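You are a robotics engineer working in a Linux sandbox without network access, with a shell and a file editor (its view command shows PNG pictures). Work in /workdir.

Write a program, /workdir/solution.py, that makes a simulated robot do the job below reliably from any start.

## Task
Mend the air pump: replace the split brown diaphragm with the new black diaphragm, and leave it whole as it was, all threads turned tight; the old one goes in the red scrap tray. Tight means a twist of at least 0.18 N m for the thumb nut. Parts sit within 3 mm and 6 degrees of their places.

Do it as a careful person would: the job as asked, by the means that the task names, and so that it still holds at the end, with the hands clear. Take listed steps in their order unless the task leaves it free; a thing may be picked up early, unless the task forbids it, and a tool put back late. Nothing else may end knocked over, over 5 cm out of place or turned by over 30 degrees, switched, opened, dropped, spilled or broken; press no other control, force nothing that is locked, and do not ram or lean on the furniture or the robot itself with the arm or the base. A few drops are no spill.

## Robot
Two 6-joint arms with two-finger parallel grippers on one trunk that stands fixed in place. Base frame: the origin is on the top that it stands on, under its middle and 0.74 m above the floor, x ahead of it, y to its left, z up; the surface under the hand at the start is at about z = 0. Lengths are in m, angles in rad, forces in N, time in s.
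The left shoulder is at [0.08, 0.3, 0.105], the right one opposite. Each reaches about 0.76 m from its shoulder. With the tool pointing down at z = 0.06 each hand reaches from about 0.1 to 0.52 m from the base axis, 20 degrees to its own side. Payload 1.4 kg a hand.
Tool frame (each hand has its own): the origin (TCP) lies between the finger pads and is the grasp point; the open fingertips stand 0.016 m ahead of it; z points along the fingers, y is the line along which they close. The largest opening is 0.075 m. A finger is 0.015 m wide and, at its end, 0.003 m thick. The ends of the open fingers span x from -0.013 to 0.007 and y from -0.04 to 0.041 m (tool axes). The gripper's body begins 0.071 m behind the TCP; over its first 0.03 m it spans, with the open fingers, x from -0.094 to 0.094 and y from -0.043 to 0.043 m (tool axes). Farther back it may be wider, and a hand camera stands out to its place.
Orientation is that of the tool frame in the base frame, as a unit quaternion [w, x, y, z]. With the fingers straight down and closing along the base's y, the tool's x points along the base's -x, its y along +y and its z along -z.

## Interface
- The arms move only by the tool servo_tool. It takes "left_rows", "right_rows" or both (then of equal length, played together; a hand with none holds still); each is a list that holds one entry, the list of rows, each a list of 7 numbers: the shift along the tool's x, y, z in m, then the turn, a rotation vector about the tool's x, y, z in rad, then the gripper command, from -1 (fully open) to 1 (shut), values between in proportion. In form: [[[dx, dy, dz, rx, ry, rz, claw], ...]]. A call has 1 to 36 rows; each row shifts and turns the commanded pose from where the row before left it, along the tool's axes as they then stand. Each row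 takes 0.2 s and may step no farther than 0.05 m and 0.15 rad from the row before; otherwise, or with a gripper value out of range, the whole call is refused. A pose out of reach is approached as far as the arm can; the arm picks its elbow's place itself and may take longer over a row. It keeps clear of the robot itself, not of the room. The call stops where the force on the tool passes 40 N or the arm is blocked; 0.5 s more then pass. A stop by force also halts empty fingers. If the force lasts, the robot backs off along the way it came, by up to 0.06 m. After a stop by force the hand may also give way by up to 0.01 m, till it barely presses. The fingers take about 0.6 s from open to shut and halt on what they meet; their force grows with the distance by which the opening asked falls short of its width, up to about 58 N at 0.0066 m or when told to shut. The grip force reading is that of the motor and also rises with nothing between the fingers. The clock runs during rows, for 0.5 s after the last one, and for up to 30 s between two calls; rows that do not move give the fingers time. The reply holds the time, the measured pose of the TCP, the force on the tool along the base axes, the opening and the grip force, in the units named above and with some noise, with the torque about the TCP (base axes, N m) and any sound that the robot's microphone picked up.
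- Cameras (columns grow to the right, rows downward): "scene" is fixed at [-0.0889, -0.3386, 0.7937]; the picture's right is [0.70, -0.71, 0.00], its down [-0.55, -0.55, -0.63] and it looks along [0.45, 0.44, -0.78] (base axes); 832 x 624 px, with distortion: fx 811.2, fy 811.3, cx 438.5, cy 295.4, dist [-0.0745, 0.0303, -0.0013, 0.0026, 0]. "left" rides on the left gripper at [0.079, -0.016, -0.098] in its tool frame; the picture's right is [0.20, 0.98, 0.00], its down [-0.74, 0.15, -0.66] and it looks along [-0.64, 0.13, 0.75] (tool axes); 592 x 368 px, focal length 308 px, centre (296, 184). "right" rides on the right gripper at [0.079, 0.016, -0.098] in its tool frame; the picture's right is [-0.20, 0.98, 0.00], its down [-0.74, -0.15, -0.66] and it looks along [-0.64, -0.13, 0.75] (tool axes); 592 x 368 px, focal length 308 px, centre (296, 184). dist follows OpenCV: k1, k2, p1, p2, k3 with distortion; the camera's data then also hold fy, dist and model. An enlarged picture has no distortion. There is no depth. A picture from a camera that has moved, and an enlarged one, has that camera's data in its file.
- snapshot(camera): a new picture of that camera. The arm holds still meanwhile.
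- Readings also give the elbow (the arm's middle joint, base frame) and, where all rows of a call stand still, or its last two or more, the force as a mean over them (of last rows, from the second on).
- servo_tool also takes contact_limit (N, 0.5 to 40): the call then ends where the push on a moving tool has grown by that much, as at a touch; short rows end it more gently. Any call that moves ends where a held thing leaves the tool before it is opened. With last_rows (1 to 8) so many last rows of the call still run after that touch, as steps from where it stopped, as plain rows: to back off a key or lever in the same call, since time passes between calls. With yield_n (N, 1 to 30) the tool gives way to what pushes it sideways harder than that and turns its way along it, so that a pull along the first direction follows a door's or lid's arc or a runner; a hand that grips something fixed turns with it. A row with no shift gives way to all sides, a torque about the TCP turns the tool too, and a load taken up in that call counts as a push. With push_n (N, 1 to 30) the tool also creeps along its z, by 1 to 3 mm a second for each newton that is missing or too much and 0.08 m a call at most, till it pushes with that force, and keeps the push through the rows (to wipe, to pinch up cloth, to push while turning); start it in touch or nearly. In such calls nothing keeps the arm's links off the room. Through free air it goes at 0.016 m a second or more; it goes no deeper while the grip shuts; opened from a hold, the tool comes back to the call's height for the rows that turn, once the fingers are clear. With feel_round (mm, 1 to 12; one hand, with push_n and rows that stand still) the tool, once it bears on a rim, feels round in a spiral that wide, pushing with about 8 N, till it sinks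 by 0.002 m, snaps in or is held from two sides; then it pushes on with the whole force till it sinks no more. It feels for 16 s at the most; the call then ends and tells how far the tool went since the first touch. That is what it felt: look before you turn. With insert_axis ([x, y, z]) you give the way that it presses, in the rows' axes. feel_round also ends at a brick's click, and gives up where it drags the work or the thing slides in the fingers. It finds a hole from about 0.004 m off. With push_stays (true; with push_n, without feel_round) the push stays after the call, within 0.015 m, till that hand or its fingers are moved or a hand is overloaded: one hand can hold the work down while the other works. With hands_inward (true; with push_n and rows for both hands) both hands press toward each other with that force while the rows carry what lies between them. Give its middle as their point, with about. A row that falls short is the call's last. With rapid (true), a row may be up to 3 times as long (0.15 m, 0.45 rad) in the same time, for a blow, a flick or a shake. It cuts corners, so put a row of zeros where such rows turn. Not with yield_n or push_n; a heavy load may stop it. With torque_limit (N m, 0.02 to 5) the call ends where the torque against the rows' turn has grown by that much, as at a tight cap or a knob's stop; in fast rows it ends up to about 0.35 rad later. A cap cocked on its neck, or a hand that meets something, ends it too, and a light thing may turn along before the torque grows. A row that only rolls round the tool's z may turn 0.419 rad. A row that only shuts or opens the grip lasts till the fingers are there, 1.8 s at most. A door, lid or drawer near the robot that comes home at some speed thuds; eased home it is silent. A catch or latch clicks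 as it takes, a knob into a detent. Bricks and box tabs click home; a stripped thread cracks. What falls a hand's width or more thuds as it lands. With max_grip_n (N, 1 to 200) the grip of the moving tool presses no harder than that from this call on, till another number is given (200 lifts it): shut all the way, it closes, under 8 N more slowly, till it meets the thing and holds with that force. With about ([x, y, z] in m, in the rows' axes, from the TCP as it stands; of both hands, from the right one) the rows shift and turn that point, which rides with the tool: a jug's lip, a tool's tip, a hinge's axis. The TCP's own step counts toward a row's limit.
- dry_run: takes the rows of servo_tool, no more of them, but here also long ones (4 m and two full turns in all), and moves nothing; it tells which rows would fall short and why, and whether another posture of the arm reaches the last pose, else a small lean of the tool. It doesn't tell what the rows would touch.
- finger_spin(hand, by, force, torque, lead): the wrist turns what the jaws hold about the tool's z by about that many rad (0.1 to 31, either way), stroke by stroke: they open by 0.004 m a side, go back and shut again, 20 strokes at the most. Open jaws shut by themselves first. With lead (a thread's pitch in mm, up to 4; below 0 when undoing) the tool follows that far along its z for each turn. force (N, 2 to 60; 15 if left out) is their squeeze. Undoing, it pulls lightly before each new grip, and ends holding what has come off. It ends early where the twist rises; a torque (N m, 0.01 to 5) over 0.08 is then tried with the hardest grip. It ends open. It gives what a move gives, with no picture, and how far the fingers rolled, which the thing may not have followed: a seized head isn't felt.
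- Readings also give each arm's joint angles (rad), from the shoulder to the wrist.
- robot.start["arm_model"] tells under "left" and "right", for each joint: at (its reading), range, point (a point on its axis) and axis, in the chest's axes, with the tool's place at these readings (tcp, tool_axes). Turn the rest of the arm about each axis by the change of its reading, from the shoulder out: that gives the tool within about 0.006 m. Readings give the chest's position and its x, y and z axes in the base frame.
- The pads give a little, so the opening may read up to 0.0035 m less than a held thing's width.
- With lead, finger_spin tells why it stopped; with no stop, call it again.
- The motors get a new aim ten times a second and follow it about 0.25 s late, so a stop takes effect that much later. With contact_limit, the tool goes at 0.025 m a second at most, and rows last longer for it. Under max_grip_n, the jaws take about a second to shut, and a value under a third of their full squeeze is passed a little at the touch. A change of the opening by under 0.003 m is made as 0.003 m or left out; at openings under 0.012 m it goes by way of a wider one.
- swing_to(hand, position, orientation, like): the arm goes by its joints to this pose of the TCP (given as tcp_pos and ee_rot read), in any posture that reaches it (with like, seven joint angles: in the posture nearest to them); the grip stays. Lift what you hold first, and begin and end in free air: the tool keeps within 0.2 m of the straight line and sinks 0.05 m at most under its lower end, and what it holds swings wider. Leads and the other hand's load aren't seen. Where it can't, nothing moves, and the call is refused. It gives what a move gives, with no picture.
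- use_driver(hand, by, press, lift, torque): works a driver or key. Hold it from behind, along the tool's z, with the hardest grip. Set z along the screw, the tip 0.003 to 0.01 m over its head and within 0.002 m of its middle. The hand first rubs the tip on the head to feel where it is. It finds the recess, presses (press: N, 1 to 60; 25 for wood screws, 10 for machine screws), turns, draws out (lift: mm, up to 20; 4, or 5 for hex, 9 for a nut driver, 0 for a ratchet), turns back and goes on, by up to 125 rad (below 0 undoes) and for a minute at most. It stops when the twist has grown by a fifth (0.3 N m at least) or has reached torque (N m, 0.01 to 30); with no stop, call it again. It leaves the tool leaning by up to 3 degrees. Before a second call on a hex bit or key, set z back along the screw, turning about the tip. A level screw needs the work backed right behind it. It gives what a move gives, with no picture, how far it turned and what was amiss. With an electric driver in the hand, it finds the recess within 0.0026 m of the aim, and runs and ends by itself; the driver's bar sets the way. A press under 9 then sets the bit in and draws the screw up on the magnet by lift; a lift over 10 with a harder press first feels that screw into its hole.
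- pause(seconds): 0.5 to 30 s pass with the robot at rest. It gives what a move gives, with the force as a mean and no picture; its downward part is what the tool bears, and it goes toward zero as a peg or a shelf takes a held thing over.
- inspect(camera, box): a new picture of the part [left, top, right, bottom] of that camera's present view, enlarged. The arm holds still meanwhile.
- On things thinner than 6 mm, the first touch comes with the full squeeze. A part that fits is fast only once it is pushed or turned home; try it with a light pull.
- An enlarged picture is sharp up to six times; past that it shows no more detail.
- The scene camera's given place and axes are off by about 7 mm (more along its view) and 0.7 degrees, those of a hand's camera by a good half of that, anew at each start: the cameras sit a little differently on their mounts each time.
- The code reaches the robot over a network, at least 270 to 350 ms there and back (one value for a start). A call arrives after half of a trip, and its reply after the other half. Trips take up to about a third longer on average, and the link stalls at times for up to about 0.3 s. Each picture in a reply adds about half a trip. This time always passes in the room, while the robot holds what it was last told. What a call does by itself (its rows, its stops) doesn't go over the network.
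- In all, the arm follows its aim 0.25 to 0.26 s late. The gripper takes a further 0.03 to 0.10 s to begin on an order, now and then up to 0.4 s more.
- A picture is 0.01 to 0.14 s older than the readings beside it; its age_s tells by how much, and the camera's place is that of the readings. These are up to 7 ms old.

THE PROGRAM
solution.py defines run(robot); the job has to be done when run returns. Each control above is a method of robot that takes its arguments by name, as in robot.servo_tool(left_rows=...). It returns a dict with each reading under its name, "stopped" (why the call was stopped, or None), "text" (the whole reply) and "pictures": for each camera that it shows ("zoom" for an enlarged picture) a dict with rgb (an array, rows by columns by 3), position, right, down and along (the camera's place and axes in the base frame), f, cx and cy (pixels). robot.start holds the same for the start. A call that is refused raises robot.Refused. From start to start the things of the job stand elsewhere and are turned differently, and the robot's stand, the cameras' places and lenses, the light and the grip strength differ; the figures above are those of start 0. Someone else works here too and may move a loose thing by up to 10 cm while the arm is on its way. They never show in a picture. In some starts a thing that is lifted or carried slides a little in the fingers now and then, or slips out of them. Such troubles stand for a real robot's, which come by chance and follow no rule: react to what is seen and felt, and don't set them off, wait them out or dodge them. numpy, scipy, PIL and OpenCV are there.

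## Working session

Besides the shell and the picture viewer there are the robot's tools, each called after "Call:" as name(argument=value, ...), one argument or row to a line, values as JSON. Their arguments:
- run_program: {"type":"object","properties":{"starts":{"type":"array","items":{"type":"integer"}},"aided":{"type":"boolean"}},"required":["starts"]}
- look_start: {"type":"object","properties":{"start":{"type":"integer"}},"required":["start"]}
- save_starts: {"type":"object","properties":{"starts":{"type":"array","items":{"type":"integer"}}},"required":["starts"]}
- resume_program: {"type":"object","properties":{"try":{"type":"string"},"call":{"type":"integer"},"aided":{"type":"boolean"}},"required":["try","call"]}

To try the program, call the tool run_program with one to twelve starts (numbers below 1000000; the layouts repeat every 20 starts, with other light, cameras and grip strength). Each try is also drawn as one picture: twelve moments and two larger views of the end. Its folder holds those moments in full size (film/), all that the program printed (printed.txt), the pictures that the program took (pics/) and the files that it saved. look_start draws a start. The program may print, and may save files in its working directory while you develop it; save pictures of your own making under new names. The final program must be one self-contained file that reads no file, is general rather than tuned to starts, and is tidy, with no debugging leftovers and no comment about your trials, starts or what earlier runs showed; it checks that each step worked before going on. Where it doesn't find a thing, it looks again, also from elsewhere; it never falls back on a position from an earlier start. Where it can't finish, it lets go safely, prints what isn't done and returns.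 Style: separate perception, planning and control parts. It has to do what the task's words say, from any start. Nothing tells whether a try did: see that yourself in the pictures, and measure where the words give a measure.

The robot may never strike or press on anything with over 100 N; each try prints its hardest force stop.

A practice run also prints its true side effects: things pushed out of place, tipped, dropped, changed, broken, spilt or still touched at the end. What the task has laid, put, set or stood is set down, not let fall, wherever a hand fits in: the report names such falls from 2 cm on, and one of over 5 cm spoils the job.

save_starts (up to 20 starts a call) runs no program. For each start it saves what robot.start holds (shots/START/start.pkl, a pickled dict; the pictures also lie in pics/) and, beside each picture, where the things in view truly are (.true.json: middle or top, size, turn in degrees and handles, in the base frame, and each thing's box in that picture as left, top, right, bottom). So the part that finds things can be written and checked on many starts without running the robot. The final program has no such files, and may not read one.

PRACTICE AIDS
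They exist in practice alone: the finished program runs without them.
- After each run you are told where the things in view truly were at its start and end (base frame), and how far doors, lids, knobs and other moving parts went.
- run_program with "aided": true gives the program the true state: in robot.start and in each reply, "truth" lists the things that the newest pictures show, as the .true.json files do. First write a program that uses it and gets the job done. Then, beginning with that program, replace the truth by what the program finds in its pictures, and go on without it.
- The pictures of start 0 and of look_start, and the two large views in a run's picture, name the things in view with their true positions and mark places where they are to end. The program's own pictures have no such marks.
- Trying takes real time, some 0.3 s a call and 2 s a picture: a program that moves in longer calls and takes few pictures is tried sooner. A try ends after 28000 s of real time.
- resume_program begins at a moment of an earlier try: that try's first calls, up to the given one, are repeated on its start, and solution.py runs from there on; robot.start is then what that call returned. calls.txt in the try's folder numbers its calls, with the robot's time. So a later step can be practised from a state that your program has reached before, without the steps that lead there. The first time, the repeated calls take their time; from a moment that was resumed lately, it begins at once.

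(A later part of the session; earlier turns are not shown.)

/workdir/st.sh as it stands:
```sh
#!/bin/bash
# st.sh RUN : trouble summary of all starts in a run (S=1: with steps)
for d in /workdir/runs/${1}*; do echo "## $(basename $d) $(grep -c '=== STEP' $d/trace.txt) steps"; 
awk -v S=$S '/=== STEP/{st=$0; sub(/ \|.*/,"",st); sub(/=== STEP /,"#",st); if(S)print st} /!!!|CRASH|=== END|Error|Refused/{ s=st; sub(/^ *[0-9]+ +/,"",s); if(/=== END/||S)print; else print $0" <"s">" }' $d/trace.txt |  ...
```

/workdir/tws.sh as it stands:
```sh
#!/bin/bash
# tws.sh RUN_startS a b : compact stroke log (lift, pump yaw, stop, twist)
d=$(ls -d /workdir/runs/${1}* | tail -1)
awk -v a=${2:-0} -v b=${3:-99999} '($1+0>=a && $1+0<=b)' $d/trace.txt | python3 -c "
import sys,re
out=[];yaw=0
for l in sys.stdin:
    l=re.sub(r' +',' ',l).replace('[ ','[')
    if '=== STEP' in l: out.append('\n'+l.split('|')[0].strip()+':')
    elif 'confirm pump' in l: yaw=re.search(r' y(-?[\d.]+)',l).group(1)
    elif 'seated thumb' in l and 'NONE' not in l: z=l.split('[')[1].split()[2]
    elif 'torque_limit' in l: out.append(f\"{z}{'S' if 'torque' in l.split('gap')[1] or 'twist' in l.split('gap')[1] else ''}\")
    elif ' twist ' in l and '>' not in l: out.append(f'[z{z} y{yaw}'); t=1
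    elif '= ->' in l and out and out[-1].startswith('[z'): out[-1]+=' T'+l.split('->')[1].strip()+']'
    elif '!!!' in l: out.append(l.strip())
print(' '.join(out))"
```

Call:
run_program(
  starts=[120,121,123,125,126,131,152,153,155,157,158,159],
)

```text
start 120: the program ran to its end; ended at 1796 s after 985 calls; force stops 0; side effects: none; picture: runs/076_start120/film.png
truly, at the start (base frame, m): air pump chassis middle [0.308, 0.07, 0.043], turned -110.0 degrees; air pump cover middle [0.308, 0.07, 0.049], turned -110.0 degrees; new black diaphragm middle [0.266, 0.217, 0.022], turned -105.0 degrees; thumb nut middle [0.33, 0.132, 0.075], turned -110.0 degrees; thumb nut middle [0.285, 0.008, 0.075], turned -110.0 degrees; red scrap tray middle [0.29, -0.181, 0.02], turned -92.0 degrees; orange towel middle [0.439, 0.519, 0.022], its own corners [[0.529, 0.53, 0.003], [0.446, 0.619, 0.003], [0.355, 0.63, 0.022], [0.358, 0.391, 0.005]], 30% lying open; grey project board middle [0.358, 0.032, 0.005], turned -92.0 degrees; air pump leaflet middle [0.638, 0.029, 0.133], turned -93.0 degrees; cream laundry basket middle [0.59, -0.685, 0.045], turned 90.0 degrees
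truly, at the end (base frame, m): air pump chassis middle [0.309, 0.071, 0.043], turned -113.0 degrees; air pump cover middle [0.309, 0.071, 0.049], turned -113.0 degrees; thumb nut middle [0.334, 0.132, 0.075], turned 87.0 degrees; thumb nut middle [0.284, 0.01, 0.075], turned 87.0 degrees; split brown diaphragm middle [0.291, -0.167, 0.026], turned -2.0 degrees; scrap top [0.29, -0.181, 0.013], turned -92.0 degrees; orange towel middle [0.439, 0.519, 0.022], its own corners [[0.529, 0.53, 0.003], [0.446, 0.619, 0.003], [0.355, 0.63, 0.022], [0.358, 0.391, 0.005]], 30% lying open; folded teal t-shirt middle [0.179, -0.719, 0.029], turned -89.0 degrees; folded teal t-shirt middle [0.196, -0.714, 0.009], turned -91.0 degrees; red scrap tray middle [0.29, -0.181, 0.02], turned -92.0 degrees

start 121: the program ran to its end; ended at 1641 s after 845 calls; force stops 0; side effects: none; picture: runs/076_start121/film.png
truly, at the start (base frame, m): air pump chassis middle [0.298, 0.072, 0.043], turned -58.0 degrees; air pump cover middle [0.298, 0.072, 0.049], turned -58.0 degrees; new black diaphragm middle [0.214, 0.23, 0.022], turned -55.0 degrees; thumb nut middle [0.263, 0.128, 0.075], turned -58.0 degrees; thumb nut middle [0.333, 0.016, 0.075], turned -58.0 degrees; scrap top [0.248, -0.079, 0.013], turned 4.0 degrees; grey project board middle [0.32, 0.081, 0.005], turned -89.0 degrees; red scrap tray middle [0.248, -0.079, 0.02], turned 4.0 degrees; orange towel middle [0.389, 0.569, 0.022], its own corners [[0.479, 0.58, 0.003], [0.396, 0.669, 0.003], [0.305, 0.68, 0.022], [0.308, 0.441, 0.005]], 30% lying open; air pump leaflet middle [0.593, 0.025, 0.133], turned -91.0 degrees; cream laundry basket middle [0.54, -0.635, 0.045], turned 90.0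 degrees; teal t-shirt middle [0.544, -0.658, 0.046], its own corners (two of the hem, then the upper outer ends) [[0.662, -0.655, 0.007], [0.533, -0.676, 0.005], [0.63, -0.528, 0.006], [0.622, -0.722, 0.005]], the middle of its top edge [0.428, -0.627, 0.007], 13% lying open
truly, at the end (base frame, m): air pump chassis middle [0.304, 0.078, 0.043], turned -64.0 degrees; air pump cover middle [0.305, 0.077, 0.049], turned -64.0 degrees; thumb nut middle [0.275, 0.137, 0.075], turned -97.0 degrees; thumb nut middle [0.333, 0.018, 0.075], turned -157.0 degrees; split brown diaphragm middle [0.25, -0.078, 0.026], turned 18.0 degrees; scrap top [0.248, -0.079, 0.013], turned 4.0 degrees; orange towel middle [0.389, 0.569, 0.022], its own corners [[0.479, 0.58, 0.003], [0.396, 0.669, 0.003], [0.305, 0.68, 0.022], [0.308, 0.441, 0.005]], 30% lying open; folded teal t-shirt middle [0.129, -0.669, 0.029], turned -89.0 degrees; folded teal t-shirt middle [0.146, -0.664, 0.009], turned -91.0 degrees; red scrap tray middle [0.248, -0.079, 0.02], turned 4.0 degrees; cream laundry basket middle [0.54, -0.635, 0.045], turned 90.0 degrees; teal t-shirt middle [0.544, -0.658, 0.046], its own corners (two of the hem, then the upper outer ends) [[0.662, -0.655, 0.007], [0.533, -0.676, 0.005], [0.63, -0.528, 0.006], [0.622, -0.722, 0.005]], the middle of its top edge [0.428, -0.627, 0.007], 13% lying open; grey project board middle [0.32, 0.082, 0.005], turned -89.0 degrees

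start 123: the program ran to its end; ended at 1724 s after 915 calls; force stops 0; side effects: none; picture: runs/076_start123/film.png
truly, at the start (base frame, m): air pump chassis middle [0.277, 0.054, 0.043], turned -70.0 degrees; air pump cover middle [0.277, 0.054, 0.049], turned -70.0 degrees; new black diaphragm middle [0.218, 0.329, 0.022], turned 43.0 degrees; thumb nut middle [0.255, 0.116, 0.075], turned -70.0 degrees; thumb nut middle [0.299, -0.008, 0.075], turned -70.0 degrees; scrap top [0.26, -0.115, 0.013], turned -90.0 degrees; grey project board middle [0.32, 0.1, 0.005], turned -90.0 degrees; red scrap tray middle [0.26, -0.115, 0.02], turned -90.0 degrees; air pump leaflet middle [0.585, 0.1, 0.133], turned -90.0 degrees; orange towel middle [0.389, 0.569, 0.022], its own corners [[0.479, 0.58, 0.003], [0.396, 0.669, 0.003], [0.305, 0.68, 0.022], [0.308, 0.441, 0.005]], 30% lying open; cream laundry basket middle [0.54, -0.635, 0.045], turned 90.0 degrees; teal t-shirt middle [0.544, -0.658, 0.046], its own corners (two of the hem, then the upper outer ends) [[0.662, -0.655, 0.007], [0.533, -0.676, 0.005], [0.63, -0.528, 0.006], [0.622, -0.722, 0.005]], the middle of its top edge [0.428, -0.627, 0.007], 13% lying open
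truly, at the end (base frame, m): air pump chassis middle [0.276, 0.056, 0.043], turned -70.0 degrees; air pump cover middle [0.276, 0.057, 0.049], turned -71.0 degrees; thumb nut middle [0.254, 0.118, 0.075], turned -17.0 degrees; thumb nut middle [0.298, -0.006, 0.075], turned 135.0 degrees; split brown diaphragm middle [0.264, -0.115, 0.026], turned -15.0 degrees; scrap top [0.261, -0.117, 0.013], turned -90.0 degrees; orange towel middle [0.389, 0.569, 0.022], its own corners [[0.479, 0.58, 0.003], [0.396, 0.669, 0.003], [0.305, 0.68, 0.022], [0.308, 0.441, 0.005]], 30% lying open; folded teal t-shirt middle [0.129, -0.669, 0.029], turned -89.0 degrees; folded teal t-shirt middle [0.146, -0.664, 0.009], turned -91.0 degrees; red scrap tray middle [0.261, -0.117, 0.02], turned -90.0 degrees; cream laundry basket middle [0.54, -0.635, 0.045], turned 90.0 degrees; teal t-shirt middle [0.544, -0.658, 0.046], its own corners (two of the hem, then the upper outer ends) [[0.662, -0.655, 0.007], [0.533, -0.676, 0.005], [0.63, -0.528, 0.006], [0.622, -0.722, 0.005]], the middle of its top edge [0.428, -0.627, 0.007], 13% lying open; grey project board middle [0.32, 0.1, 0.005], turned -90.0 degrees

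start 125: the program ran to its end; ended at 1988 s after 1080 calls; force stops 0; side effects: none; picture: runs/076_start125/film.png
truly, at the start (base frame, m): air pump chassis middle [0.351, 0.107, 0.043], turned -33.0 degrees; air pump cover middle [0.351, 0.107, 0.049], turned -33.0 degrees; new black diaphragm middle [0.163, 0.25, 0.018], turned 80.0 degrees; thumb nut middle [0.295, 0.143, 0.075], turned -33.0 degrees; thumb nut middle [0.406, 0.071, 0.075], turned -33.0 degrees; grey project board middle [0.32, 0.1, 0.005], turned -90.0 degrees; red scrap tray middle [0.26, -0.115, 0.02], turned -90.0 degrees; air pump leaflet middle [0.584, 0.097, 0.133], turned -89.0 degrees; orange towel middle [0.389, 0.569, 0.022], its own corners [[0.479, 0.58, 0.003], [0.396, 0.669, 0.003], [0.305, 0.68, 0.022], [0.308, 0.441, 0.005]], 30% lying open; cream laundry basket middle [0.54, -0.635, 0.045], turned 90.0 degrees; teal t-shirt middle [0.544, -0.658, 0.046], its own corners (two of the hem, then the upper outer ends) [[0.662, -0.655, 0.007], [0.533, -0.676, 0.005], [0.63, -0.528, 0.006], [0.622, -0.722, 0.005]], the middle of its top edge [0.428, -0.627, 0.007], 13% lying open
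truly, at the end (base frame, m): air pump chassis middle [0.352, 0.104, 0.043], turned -37.0 degrees; air pump cover middle [0.353, 0.105, 0.049], turned -37.0 degrees; thumb nut middle [0.3, 0.144, 0.075], turned -177.0 degrees; thumb nut middle [0.405, 0.064, 0.075], turned -153.0 degrees; split brown diaphragm middle [0.259, -0.115, 0.026], turned -31.0 degrees; scrap top [0.26, -0.115, 0.013], turned -90.0 degrees; orange towel middle [0.389, 0.569, 0.022], its own corners [[0.479, 0.58, 0.003], [0.396, 0.669, 0.003], [0.305, 0.68, 0.022], [0.308, 0.441, 0.005]], 30% lying open; folded teal t-shirt middle [0.129, -0.669, 0.029], turned -89.0 degrees; folded teal t-shirt middle [0.146, -0.664, 0.009], turned -91.0 degrees; red scrap tray middle [0.26, -0.115, 0.02], turned -90.0 degrees; cream laundry basket middle [0.54, -0.635, 0.045], turned 90.0 degrees; teal t-shirt middle [0.544, -0.658, 0.046], its own corners (two of the hem, then the upper outer ends) [[0.662, -0.655, 0.007], [0.533, -0.676, 0.005], [0.63, -0.528, 0.006], [0.622, -0.722, 0.005]], the middle of its top edge [0.428, -0.627, 0.007], 13% lying open; grey project board middle [0.32, 0.099, 0.005], turned -90.0 degrees

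start 126: the program ran to its end; ended at 2007 s after 1099 calls; force stops 0; side effects: none; picture: runs/076_start126/film.png
truly, at the start (base frame, m): air pump chassis middle [0.356, 0.062, 0.043], turned -89.0 degrees; air pump cover middle [0.356, 0.062, 0.049], turned -89.0 degrees; new black diaphragm middle [0.209, 0.207, 0.018], turned 157.0 degrees; thumb nut middle [0.355, 0.128, 0.075], turned -89.0 degrees; thumb nut middle [0.357, -0.004, 0.075], turned -89.0 degrees; red scrap tray middle [0.308, -0.109, 0.02], turned 62.0 degrees; orange towel middle [0.439, 0.519, 0.022], its own corners [[0.529, 0.53, 0.003], [0.446, 0.619, 0.003], [0.355, 0.63, 0.022], [0.358, 0.391, 0.005]], 30% lying open; grey project board middle [0.361, 0.041, 0.005], turned -91.0 degrees; air pump leaflet middle [0.645, 0.021, 0.133], turned -89.0 degrees; cream laundry basket middle [0.59, -0.685, 0.045], turned 90.0 degrees
truly, at the end (base frame, m): air pump chassis middle [0.353, 0.064, 0.043], turned -91.0 degrees; air pump cover middle [0.354, 0.064, 0.049], turned -91.0 degrees; thumb nut middle [0.354, 0.13, 0.075], turned -79.0 degrees; thumb nut middle [0.352, -0.002, 0.075], turned 8.0 degrees; orange towel middle [0.439, 0.519, 0.022], its own corners [[0.529, 0.53, 0.003], [0.446, 0.619, 0.003], [0.355, 0.63, 0.022], [0.358, 0.391, 0.005]], 30% lying open; folded teal t-shirt middle [0.179, -0.719, 0.029], turned -89.0 degrees; folded teal t-shirt middle [0.196, -0.714, 0.009], turned -91.0 degrees; red scrap tray middle [0.308, -0.109, 0.02], turned 62.0 degrees

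start 131: the program ran to its end; ended at 1870 s after 953 calls; force stops 0; side effects: none; picture: runs/076_start131/film.png
truly, at the start (base frame, m): air pump chassis middle [0.327, -0.166, 0.043], turned -62.0 degrees; air pump cover middle [0.327, -0.166, 0.049], turned -62.0 degrees; new black diaphragm middle [0.19, 0.05, 0.01], turned 97.0 degrees; thumb nut middle [0.296, -0.108, 0.075], turned -62.0 degrees; thumb nut middle [0.358, -0.224, 0.075], turned -62.0 degrees; scrap top [0.315, -0.331, 0.013], turned -89.0 degrees; orange towel middle [0.439, 0.369, 0.022], its own corners [[0.529, 0.38, 0.003], [0.446, 0.469, 0.003], [0.355, 0.48, 0.022], [0.358, 0.241, 0.005]], 30% lying open; red scrap tray middle [0.315, -0.331, 0.02], turned -89.0 degrees; grey project board middle [0.37, -0.115, 0.005], turned -89.0 degrees; air pump leaflet middle [0.642, -0.058, 0.133], turned -91.0 degrees
truly, at the end (base frame, m): air pump chassis middle [0.327, -0.167, 0.043], turned -62.0 degrees; air pump cover middle [0.328, -0.167, 0.049], turned -62.0 degrees; thumb nut middle [0.296, -0.108, 0.075], turned 52.0 degrees; thumb nut middle [0.357, -0.225, 0.075], turned 28.0 degrees; split brown diaphragm middle [0.316, -0.33, 0.026], turned 76.0 degrees; scrap top [0.315, -0.331, 0.013], turned -89.0 degrees; red scrap tray middle [0.315, -0.331, 0.02], turned -89.0 degrees; orange towel middle [0.439, 0.369, 0.022], its own corners [[0.529, 0.38, 0.003], [0.446, 0.469, 0.003], [0.355, 0.48, 0.022], [0.358, 0.241, 0.005]], 30% lying open; grey project board middle [0.371, -0.115, 0.005], turned -89.0 degrees; folded teal t-shirt middle [0.179, -0.869, 0.029], turned -89.0 degrees; folded teal t-shirt middle [0.196, -0.864, 0.009], turned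 -91.0 degrees

start 152: the program ran to its end; ended at 2001 s after 1048 calls; force stops 0; side effects: none; picture: runs/076_start152/film.png
truly, at the start (base frame, m): air pump chassis middle [0.357, -0.276, 0.043], turned -61.0 degrees; air pump cover middle [0.357, -0.276, 0.049], turned -61.0 degrees; new black diaphragm middle [0.255, -0.049, 0.022], turned -4.0 degrees; thumb nut middle [0.325, -0.219, 0.075], turned -61.0 degrees; thumb nut middle [0.389, -0.334, 0.075], turned -61.0 degrees; scrap top [0.291, -0.438, 0.013], turned -91.0 degrees; orange towel middle [0.439, 0.269, 0.022], its own corners [[0.529, 0.28, 0.003], [0.446, 0.369, 0.003], [0.355, 0.38, 0.022], [0.358, 0.141, 0.005]], 30% lying open; grey project board middle [0.354, -0.224, 0.005], turned -91.0 degrees; red scrap tray middle [0.291, -0.438, 0.02], turned -91.0 degrees; air pump leaflet middle [0.632, -0.148, 0.133], turned -86.0 degrees
truly, at the end (base frame, m): air pump chassis middle [0.344, -0.276, 0.043], turned -56.0 degrees; magnet arm middle [0.343, -0.274, 0.052], turned -55.0 degrees; air pump cover middle [0.343, -0.276, 0.049], turned -56.0 degrees; thumb nut middle [0.307, -0.222, 0.075], turned 126.0 degrees; thumb nut middle [0.381, -0.331, 0.075], turned 163.0 degrees; split brown diaphragm middle [0.291, -0.439, 0.026], turned -91.0 degrees; scrap top [0.291, -0.438, 0.013], turned -91.0 degrees; red scrap tray middle [0.291, -0.438, 0.02], turned -91.0 degrees; orange towel middle [0.439, 0.269, 0.022], its own corners [[0.529, 0.28, 0.003], [0.446, 0.369, 0.003], [0.355, 0.38, 0.022], [0.358, 0.141, 0.005]], 30% lying open; grey project board middle [0.354, -0.224, 0.005], turned -91.0 degrees

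start 153: the program ran to its end; ended at 1862 s after 957 calls; force stops 0; side effects: none; picture: runs/076_start153/film.png
truly, at the start (base frame, m): air pump chassis middle [0.232, 0.058, 0.043], turned -112.0 degrees; air pump cover middle [0.232, 0.058, 0.049], turned -112.0 degrees; new black diaphragm middle [0.144, 0.306, 0.01], turned -122.0 degrees; thumb nut middle [0.256, 0.119, 0.075], turned -112.0 degrees; thumb nut middle [0.207, -0.003, 0.075], turned -112.0 degrees; scrap top [0.239, -0.111, 0.013], turned -93.0 degrees; grey project board middle [0.31, 0.101, 0.005], turned -93.0 degrees; air pump leaflet middle [0.585, 0.1, 0.133], turned -90.0 degrees; red scrap tray middle [0.239, -0.111, 0.02], turned -93.0 degrees; orange towel middle [0.389, 0.569, 0.022], its own corners [[0.479, 0.58, 0.003], [0.396, 0.669, 0.003], [0.305, 0.68, 0.022], [0.308, 0.441, 0.005]], 30% lying open; cream laundry basket middle [0.54, -0.635, 0.045], turned 90.0 degrees; teal t-shirt middle [0.544, -0.658, 0.046], its own corners (two of the hem, then the upper outer ends) [[0.662, -0.655, 0.007], [0.533, -0.676, 0.005], [0.63, -0.528, 0.006], [0.622, -0.722, 0.005]], the middle of its top edge [0.428, -0.627, 0.007], 13% lying open
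truly, at the end (base frame, m): air pump chassis middle [0.234, 0.056, 0.043], turned -113.0 degrees; air pump cover middle [0.235, 0.056, 0.049], turned -113.0 degrees; thumb nut middle [0.26, 0.117, 0.075], turned 75.0 degrees; thumb nut middle [0.208, -0.004, 0.075], turned 76.0 degrees; split brown diaphragm middle [0.24, -0.11, 0.026], turned -3.0 degrees; scrap top [0.239, -0.111, 0.013], turned -93.0 degrees; orange towel middle [0.389, 0.569, 0.022], its own corners [[0.479, 0.58, 0.003], [0.396, 0.669, 0.003], [0.305, 0.68, 0.022], [0.308, 0.441, 0.005]], 30% lying open; folded teal t-shirt middle [0.129, -0.669, 0.029], turned -89.0 degrees; folded teal t-shirt middle [0.146, -0.664, 0.009], turned -91.0 degrees; red scrap tray middle [0.239, -0.111, 0.02], turned -93.0 degrees; cream laundry basket middle [0.54, -0.635, 0.045], turned 90.0 degrees; grey project board middle [0.31, 0.101, 0.005], turned -93.0 degrees; teal t-shirt middle [0.544, -0.658, 0.046], its own corners (two of the hem, then the upper outer ends) [[0.662, -0.655, 0.007], [0.533, -0.676, 0.005], [0.63, -0.528, 0.006], [0.622, -0.722, 0.005]], the middle of its top edge [0.428, -0.627, 0.007], 13% lying open

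start 155: the program ran to its end; ended at 1515 s after 851 calls; force stops 0; side effects: none; picture: runs/076_start155/film.png
truly, at the start (base frame, m): air pump chassis middle [0.284, 0.029, 0.043], turned -108.0 degrees; air pump cover middle [0.284, 0.029, 0.049], turned -108.0 degrees; new black diaphragm middle [0.274, 0.278, 0.022], turned -151.0 degrees; thumb nut middle [0.305, 0.091, 0.075], turned -108.0 degrees; thumb nut middle [0.263, -0.034, 0.075], turned -108.0 degrees; scrap top [0.26, -0.115, 0.013], turned -90.0 degrees; grey project board middle [0.32, 0.1, 0.005], turned -90.0 degrees; red scrap tray middle [0.26, -0.115, 0.02], turned -90.0 degrees; orange towel middle [0.389, 0.569, 0.022], its own corners [[0.479, 0.58, 0.003], [0.396, 0.669, 0.003], [0.305, 0.68, 0.022], [0.308, 0.441, 0.005]], 30% lying open; air pump leaflet middle [0.577, 0.027, 0.133], turned -90.0 degrees; cream laundry basket middle [0.54, -0.635, 0.045], turned 90.0 degrees; teal t-shirt middle [0.544, -0.658, 0.046], its own corners (two of the hem, then the upper outer ends) [[0.662, -0.655, 0.007], [0.533, -0.676, 0.005], [0.63, -0.528, 0.006], [0.622, -0.722, 0.005]], the middle of its top edge [0.428, -0.627, 0.007], 13% lying open
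truly, at the end (base frame, m): air pump chassis middle [0.283, 0.031, 0.043], turned -111.0 degrees; air pump cover middle [0.283, 0.03, 0.049], turned -111.0 degrees; thumb nut middle [0.306, 0.093, 0.075], turned -50.0 degrees; thumb nut middle [0.26, -0.031, 0.075], turned 94.0 degrees; split brown diaphragm middle [0.262, -0.113, 0.026], turned 15.0 degrees; orange towel middle [0.389, 0.569, 0.022], its own corners [[0.479, 0.58, 0.003], [0.396, 0.669, 0.003], [0.305, 0.68, 0.022], [0.308, 0.441, 0.005]], 30% lying open; folded teal t-shirt middle [0.129, -0.669, 0.029], turned -89.0 degrees; folded teal t-shirt middle [0.146, -0.664, 0.009], turned -91.0 degrees; red scrap tray middle [0.26, -0.115, 0.02], turned -90.0 degrees; cream laundry basket middle [0.54, -0.635, 0.045], turned 90.0 degrees; teal t-shirt middle [0.544, -0.658, 0.046], its own corners (two of the hem, then the upper outer ends) [[0.662, -0.655, 0.007], [0.533, -0.676, 0.005], [0.63, -0.528, 0.006], [0.622, -0.722, 0.005]], the middle of its top edge [0.428, -0.627, 0.007], 13% lying open; grey project board middle [0.32, 0.1, 0.005], turned -90.0 degrees

start 157: the program ran to its end; ended at 1484 s after 824 calls; force stops 0; side effects: none; picture: runs/076_start157/film.png
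truly, at the start (base frame, m): air pump chassis middle [0.312, -0.188, 0.043], turned -67.0 degrees; air pump cover middle [0.312, -0.188, 0.049], turned -67.0 degrees; new black diaphragm middle [0.197, 0.061, 0.022], turned -8.0 degrees; thumb nut middle [0.285, -0.127, 0.075], turned -67.0 degrees; thumb nut middle [0.338, -0.249, 0.075], turned -67.0 degrees; scrap top [0.266, -0.376, 0.013], turned -88.0 degrees; orange towel middle [0.389, 0.319, 0.022], its own corners [[0.479, 0.33, 0.003], [0.396, 0.419, 0.003], [0.305, 0.43, 0.022], [0.308, 0.191, 0.005]], 30% lying open; red scrap tray middle [0.266, -0.376, 0.02], turned -88.0 degrees; grey project board middle [0.32, -0.159, 0.005], turned -88.0 degrees; air pump leaflet middle [0.585, -0.17, 0.133], turned -90.0 degrees
truly, at the end (base frame, m): air pump chassis middle [0.311, -0.187, 0.043], turned -68.0 degrees; magnet arm middle [0.311, -0.184, 0.052], turned -66.0 degrees; air pump cover middle [0.312, -0.185, 0.049], turned -68.0 degrees; thumb nut middle [0.286, -0.126, 0.075], turned -71.0 degrees; thumb nut middle [0.336, -0.248, 0.075], turned -72.0 degrees; split brown diaphragm middle [0.268, -0.374, 0.026], turned -13.0 degrees; scrap top [0.266, -0.376, 0.013], turned -88.0 degrees; red scrap tray middle [0.266, -0.376, 0.02], turned -88.0 degrees; orange towel middle [0.389, 0.319, 0.022], its own corners [[0.479, 0.33, 0.003], [0.396, 0.419, 0.003], [0.305, 0.43, 0.022], [0.308, 0.191, 0.005]], 30% lying open; grey project board middle [0.32, -0.159, 0.005], turned -88.0 degrees

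start 158: the program ran to its end; ended at 1777 s after 945 calls; force stops 0; side effects: none; picture: runs/076_start158/film.png
truly, at the start (base frame, m): air pump chassis middle [0.367, 0.12, 0.043], turned -91.0 degrees; air pump cover middle [0.367, 0.12, 0.049], turned -91.0 degrees; new black diaphragm middle [0.292, 0.271, 0.022], turned -94.0 degrees; thumb nut middle [0.369, 0.186, 0.075], turned -91.0 degrees; thumb nut middle [0.365, 0.054, 0.075], turned -91.0 degrees; orange towel middle [0.439, 0.519, 0.022], its own corners [[0.529, 0.53, 0.003], [0.446, 0.619, 0.003], [0.355, 0.63, 0.022], [0.358, 0.391, 0.005]], 30% lying open; grey project board middle [0.37, 0.051, 0.005], turned -90.0 degrees; red scrap tray middle [0.257, -0.089, 0.02], turned 66.0 degrees; air pump leaflet middle [0.639, -0.001, 0.133], turned -89.0 degrees; cream laundry basket middle [0.59, -0.685, 0.045], turned 90.0 degrees
truly, at the end (base frame, m): air pump chassis middle [0.368, 0.12, 0.043], turned -94.0 degrees; air pump cover middle [0.369, 0.119, 0.049], turned -94.0 degrees; thumb nut middle [0.373, 0.186, 0.075], turned -83.0 degrees; thumb nut middle [0.364, 0.054, 0.075], turned 131.0 degrees; split brown diaphragm middle [0.257, -0.09, 0.026], turned 20.0 degrees; scrap top [0.257, -0.088, 0.013], turned 66.0 degrees; orange towel middle [0.439, 0.519, 0.022], its own corners [[0.529, 0.53, 0.003], [0.446, 0.619, 0.003], [0.355, 0.63, 0.022], [0.358, 0.391, 0.005]], 30% lying open; folded teal t-shirt middle [0.179, -0.719, 0.029], turned -89.0 degrees; folded teal t-shirt middle [0.196, -0.714, 0.009], turned -91.0 degrees; red scrap tray middle [0.257, -0.088, 0.02], turned 66.0 degrees

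start 159: the program ran to its end; ended at 2641 s after 1577 calls; force stops 0; side effects: none; picture: runs/076_start159/film.png
truly, at the start (base frame, m): air pump chassis middle [0.314, -0.209, 0.043], turned -32.0 degrees; air pump cover middle [0.314, -0.209, 0.049], turned -32.0 degrees; new black diaphragm middle [0.25, 0.045, 0.022], turned 38.0 degrees; thumb nut middle [0.259, -0.174, 0.075], turned -32.0 degrees; thumb nut middle [0.37, -0.245, 0.075], turned -32.0 degrees; scrap top [0.261, -0.416, 0.013], turned -88.0 degrees; orange towel middle [0.389, 0.269, 0.022], its own corners [[0.479, 0.28, 0.003], [0.396, 0.369, 0.003], [0.305, 0.38, 0.022], [0.308, 0.141, 0.005]], 30% lying open; grey project board middle [0.313, -0.199, 0.005], turned -88.0 degrees; air pump leaflet middle [0.583, -0.185, 0.133], turned -91.0 degrees; red scrap tray middle [0.261, -0.416, 0.02], turned -88.0 degrees
truly, at the end (base frame, m): air pump chassis middle [0.319, -0.193, 0.043], turned -55.0 degrees; magnet arm middle [0.318, -0.191, 0.052], turned -55.0 degrees; air pump cover middle [0.319, -0.193, 0.049], turned -55.0 degrees; thumb nut middle [0.281, -0.139, 0.075], turned -59.0 degrees; thumb nut middle [0.357, -0.247, 0.075], turned 119.0 degrees; split brown diaphragm middle [0.258, -0.416, 0.026], turned 47.0 degrees; scrap top [0.26, -0.417, 0.013], turned -88.0 degrees; red scrap tray middle [0.26, -0.417, 0.02], turned -88.0 degrees; orange towel middle [0.389, 0.269, 0.022], its own corners [[0.479, 0.28, 0.003], [0.396, 0.369, 0.003], [0.305, 0.38, 0.022], [0.308, 0.141, 0.005]], 30% lying open; grey project board middle [0.311, -0.201, 0.005], turned -88.0 degrees
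```

```bash
cd /workdir; ./st.sh 076; for d in runs/076*; do echo $(basename $d) pop $(grep -c 'heard:.*pop' $d/trace.txt) snap $(grep -c 'heard:.*snap' $d/trace.txt) push $(grep -c ' push_home' $d/trace.txt) thud $(grep -c 'heard:.*thud' $d/trace.txt) crack $(grep -c 'crack' $d/trace.txt); done
```

```text
## 076_start120 22 steps
 985 === END DONE real 2127s cpu 184s sim 1796s
## 076_start121 21 steps
 370 there is no clear way for right hand. <#9 put old diaphragm in scrap tray>
 632 thumb nut 2 is not to be seen where it was. <#15 screw on and tighten thumb nut 2>
 845 === END DONE real 1827s cpu 180s sim 1641s
## 076_start123 22 steps
 625 thumb nut 2 is not to be seen where it was. <#14 screw on and tighten thumb nut 2>
 915 === END DONE real 1997s cpu 185s sim 1724s
## 076_start125 21 steps
 997 pump is not to be seen where it was. <#16 make sure that thumb nut 1 is tight>
1080 === END DONE real 2403s cpu 199s sim 1988s
## 076_start126 22 steps
1099 === END DONE real 2424s cpu 205s sim 2007s
## 076_start131 22 steps
 606 thumb nut 1 does not go onto its pins. <#15 screw on and tighten thumb nut 1>
 772 thumb nut 2 does not go onto its pins. <#17 screw on and tighten thumb nut 2>
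 953 === END DONE real 2137s cpu 218s sim 1870s
## 076_start152 28 steps
 166 thumb nut 1 has slipped out of right hand. <#5 take off thumb nut 1>
 294 pump is not to be seen where it was. <#7 take off thumb nut 1>
 542 new diaphragm is not to be seen where it was. <#14 fit new diaphragm>
 628 lever does not sit in its place. <#17 fit lever>
 644 lever has shifted in fingers. <#18 fit lever>
 867 pump is not to be seen where it was. <#22 screw on and tighten thumb nut 2>
1048 === END DONE real 2362s cpu 267s sim 2000s
## 076_start153 22 steps
 957 === END DONE real 2177s cpu 215s sim 1862s
## 076_start155 18 steps
 851 === END DONE real 1747s cpu 172s sim 1514s
## 076_start157 18 steps
 824 === END DONE real 1734s cpu 169s sim 1484s
## 076_start158 20 steps
 945 === END DONE real 2114s cpu 176s sim 1776s
## 076_start159 27 steps
1164 pump has moved. <#17 make sure that thumb nut 1 is tight>
1577 === END DONE real 3593s cpu 220s sim 2641s
076_start120 pop 1 snap 1 push 1 thud 0 crack 0
076_start121 pop 1 snap 1 push 1 thud 0 crack 0
076_start123 pop 1 snap 1 push 1 thud 0 crack 0
076_start125 pop 1 snap 1 push 1 thud 0 crack 0
076_start126 pop 1 snap 1 push 1 thud 0 crack 0
076_start131 pop 1 snap 1 push 1 thud 0 crack 0
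076_start152 pop 1 snap 1 push 1 thud 0 crack 0
076_start153 pop 1 snap 1 push 1 thud 0 crack 0
076_start155 pop 1 snap 1 push 1 thud 0 crack 0
076_start157 pop 1 snap 1 push 1 thud 0 crack 0
076_start158 pop 1 snap 1 push 1 thud 0 crack 0
076_start159 pop 1 snap 1 push 1 thud 0 crack 0
```

```bash
cd /workdir && cat tw.py | head -30; python3 tw.py 076 | grep enough | cut -c1-170 | head -70
```

```text
# tw.py RUN : torque readings of the tightening twists
import sys,glob,re
for d in sorted(glob.glob(f'/workdir/runs/{sys.argv[1]}*')):
    on=False; print(d.split('/')[-1]); line=''
    for l in open(d+'/trace.txt'):
        if 'STEP' in l: tight='tight' in l; line=''
        elif not 'tight' in dir() or not tight: continue
        elif 'torque_limit' in l: line+=' '+re.search(r'Mz (\S+)',l)[1]+('*'+re.search(r'row (\d+)',l)[1] if 'stopped' in l else '')
        elif ' seated ' in l and '[' in l: line+=' z'+l.split('[')[1].split()[2]
        elif ' twist ' in l: on=True; print(' ..',line[-60:]); line=''; print('  ',l.split()[0],'enough',l.split()[-1],end=': ')
        elif on and '=  ->' in l: on=False; print('=>',l.split()[-1])
        elif on and 'Mz' in l: print(round(100*float(re.search(r'Mz (\S+)',l)[1])),end=' ')
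   605 enough 0.300000: 2 14 9 8 23 23 25 30 33 12 => 0.25
   623 enough 0.300000: 1 42 32 31 1 => 0.31
   744 enough 0.300000: -4 12 20 27 31 38 38 10 => 0.31
   769 enough 0.300000: 7 42 50 40 8 => 0.4
   790 enough 0.300000: 3 21 16 5 -1 => 0.05
   810 enough 0.300000: -1 20 14 2 -10 => 0.02
   830 enough 0.300000: -4 22 24 18 15 27 35 47 44 6 => 0.35
   854 enough 0.300000: -5 26 41 45 45 4 => 0.41
   874 enough 0.300000: 0 35 31 21 16 -3 => 0.21
   888 enough 0.300000: -1 38 30 25 16 3 => 0.25
   901 enough 0.300000: 2 37 34 27 29 19 -6 => 0.29
   915 enough 0.300000: 0 39 32 24 32 -1 => 0.32
   935 enough 0.300000: -1 26 38 42 48 8 => 0.38
   955 enough 0.300000: 5 39 38 31 -1 => 0.31
   618 enough 0.300000: -2 23 29 35 37 40 0 => 0.35
   768 enough 0.31: 0 16 17 18 24 31 35 38 40 3 => 0.35
   794 enough 0.31: -3 33 20 17 27 38 40 1 => 0.33
   816 enough 0.31: 4 43 41 36 -3 => 0.36
   614 enough 0.290000: -5 29 36 34 37 7 => 0.34
   753 enough 0.300000: -2 15 14 10 21 28 32 37 40 8 => 0.32
   778 enough 0.300000: -2 8 15 26 33 41 44 7 => 0.33
   801 enough 0.300000: 6 35 27 25 16 1 => 0.25
   814 enough 0.300000: 7 35 30 29 21 14 11 => 0.29
   827 enough 0.300000: 4 35 36 29 28 21 -1 => 0.29
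   841 enough 0.300000: 8 47 40 33 -1 => 0.33
   860 enough 0.300000: -5 18 14 9 23 27 43 42 52 5 => 0.42
   886 enough 0.300000: 4 42 45 39 1 => 0.39
   778 enough 0.300000: 0 19 11 10 10 11 15 14 12 -1 => 0.14
   804 enough 0.300000: 11 16 17 12 16 16 21 17 20 -6 => 0.17
   822 enough 0.300000: 7 15 16 19 22 21 22 19 25 -2 => 0.22
   839 enough 0.300000: 3 16 25 20 30 23 27 27 30 -10 => 0.27
   858 enough 0.300000: 13 31 27 32 33 3 => 0.31
   986 enough 0.31: 2 15 22 32 37 44 4 => 0.32
   1020 enough 0.31: -4 22 21 21 32 31 29 34 34 -6 => 0.32
   1045 enough 0.31: 10 23 19 19 22 37 37 44 5 => 0.37
   737 enough 0.300000: 3 27 37 40 45 2 => 0.37
   872 enough 0.300000: -1 26 32 33 40 5 => 0.32
   895 enough 0.300000: -6 10 9 8 8 15 9 13 21 -2 => 0.13
   924 enough 0.300000: -1 42 45 39 3 => 0.39
   947 enough 0.300000: 0 16 17 10 16 17 17 16 16 4 => 0.17
   965 enough 0.300000: 7 24 19 18 24 24 19 27 31 3 => 0.24
   981 enough 0.300000: 0 25 29 25 32 34 43 0 => 0.32
   1007 enough 0.300000: -7 32 26 30 30 30 29 31 29 -8 => 0.3
   1025 enough 0.300000: 5 34 38 35 -2 => 0.34
   1047 enough 0.300000: -7 38 55 59 2 => 0.38
   1066 enough 0.300000: -5 19 25 30 33 41 45 2 => 0.33
   718 enough 0.33: 2 29 36 35 40 2 => 0.35
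   877 enough 0.325: 5 26 34 35 39 3 => 0.34
   900 enough 0.325: -2 10 23 27 38 41 44 3 => 0.38
   922 enough 0.325: -6 11 13 25 38 38 44 5 => 0.38
   815 enough 0.305000: -3 29 14 14 11 15 18 13 15 -3 => 0.15
   842 enough 0.305000: 7 32 31 35 13 => 0.31
   981 enough 0.300000: 4 28 33 37 38 -1 => 0.33
   1001 enough 0.300000: 1 31 41 47 6 => 0.31
   1020 enough 0.300000: 2 41 51 48 6 => 0.41
   664 enough 0.31: -5 9 3 16 23 26 24 29 23 -1 => 0.24
   683 enough 0.31: 2 33 33 19 -2 => 0.19
   695 enough 0.31: 2 34 34 25 17 4 => 0.25
   709 enough 0.31: 5 39 51 33 5 => 0.33
   831 enough 0.300000: -8 6 13 20 26 29 37 38 41 2 => 0.37
   855 enough 0.300000: -3 41 45 47 7 => 0.41
   874 enough 0.300000: 8 32 28 27 12 -5 => 0.27
   888 enough 0.300000: 3 35 31 31 2 => 0.31
   909 enough 0.300000: -10 32 46 47 2 => 0.32
   928 enough 0.300000: 4 44 40 42 2 => 0.4
   626 enough 0.300000: -5 22 27 29 31 36 41 -3 => 0.31
   754 enough 0.300000: -4 7 12 11 18 26 24 27 26 1 => 0.26
   773 enough 0.300000: 0 34 38 39 0 => 0.34
   796 enough 0.300000: 0 25 24 20 19 23 38 41 44 3 => 0.38
   821 enough 0.300000: -2 34 43 48 2 => 0.34
```

```bash
cd /workdir && ./tws.sh 076_start159 | cut -c1-1200; cat runs/076_start159/printed.txt | head -20
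```

```text
0 === STEP 0 find the board with the left hand: 
15 === STEP 1 find the board with the right hand: 
29 === STEP 2 find the pump: 
35 === STEP 3 find the scrap tray: 
41 === STEP 4 find the new diaphragm: 
47 === STEP 5 take off the thumb nut 1: [z0. y148.1 T0.04] 0. 0.6 1.1 1.7 2. 2.7 3.3 3.8 4.3 5. 5.4 5.9 
171 === STEP 6 take off the thumb nut 2: [z-0.4 y149.7 T0.01] -0.4 -0.2 0.6 1.2 1.5 2.5 2.7 3.6 4.3 4.6 5.2 5.6 
286 === STEP 7 take off the cover: 
309 === STEP 8 take off the lever: 
333 === STEP 9 put the old diaphragm in the scrap tray: 
374 === STEP 10 fit the new diaphragm: 
413 === STEP 11 fit the lever: 
447 === STEP 12 fit the cover: 
483 === STEP 13 screw on and tighten the thumb nut 1: 6.1 5.2 5. 4.5 3.6 3.2 2.6 2.1 1.5 1. 0.3S [z0. y-29.4 T0.22] [z0.2 y-30.7 T0.15] 0.5S [z0.4 y-30.7 T0.19] [z0.7 y-30.8 T0.2] [z0.4 y-30.9 T0.18] [z0.4 y-30.9 T0.23] [z0.3 y-31.1 T0.21] [z0.2 y-31.1 T0.26] [z0.5 y-31.1 T0.3] [z0.3 y-31.1 T0.3] [z0.1 y-31.4 T0.34] 
782 === STEP 14 screw on and tighten the thumb nut 2: 5.7 4.9 4.5 4. 3.3 2.7 2.5 1.8 1.2 0.6 -0.S [z-0.5 y-33.3 T0.32] 
945 === STEP 15 make sure that the thumb nut 1 is tight: [z-0. y-32.6 T0.37] 
966 === STEP 16 make sure that the thumb nut 2 is tight: [z-0.7 y-33.1 T0.28] [z0.3 y-33.0 T0.17] [z0.3 y-33.2 T0.23] [z0.2 y-33.4 T0.18] [z0.2 y-33.5 T0.18] [z0.3 y-33.7 T0.22] [z0.1 y-33.9 T0.24] [z0.3 y-34.1 T0.25] [z0.3 y-34.1 T0.3] [z0.3 y-34.4 T0.31] 
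1134 === STEP 17 make sure that the thumb nut 1 is tight: [z0.1 y-34.5 T0.3] 1164 !!! Trouble: the pump has moved. 
1164 === STEP 18 find the pump: 
1173 === STEP 19 screw on and tighten the thumb nut 1: 0.S [z0.5 y-44.3 T0.13] 0.2S [z0.3 y-44.5 T0.11] 0.2S [z0.4 y-44.5 T0.11] 0.2S [z0.2 y-51.5 T0.28] [z0.3 y-51.8 T0.33] 
1294 === STEP 20 make sure that the thumb nut 1 is tight: [z-0.2 y-52.2 T0.39] 
1314 === STEP 21 make sure that the thumb nut 2 is tight: [z-0.2 y-52.4 T0.2] [z0.1 y-52.8 T0.18] [z0.1 y-52.9 T0.19] [z0.2 y-53.0 T0.21] [z0.2 y-53.0 T0.15] 0.2S [z0.1 y-53.3 T0.15] 0.S [z0.1 y-53.1 T0.25] [z0.2 y-53.0 T0.32] 
1452 === STEP 22 make sure that the thumb nut 1 is tight: [z0.2 y-52.9 T0.35] 
1477 === STEP 23 make sure that the thumb nut 2 is tight: [z-0.1 y-53.5 T0.28] [z0.1 y-53.9 T0.31] 
1512 === STEP 24 make sure that the thumb nut 1 is tight: [z-0. y-53.7 T0.33] 
1537 === STEP 25 make sure that the thumb nut 2 is tight: [z-0.5 y-54.2 T0.32] 
1556 === STEP 26 check the work:
```

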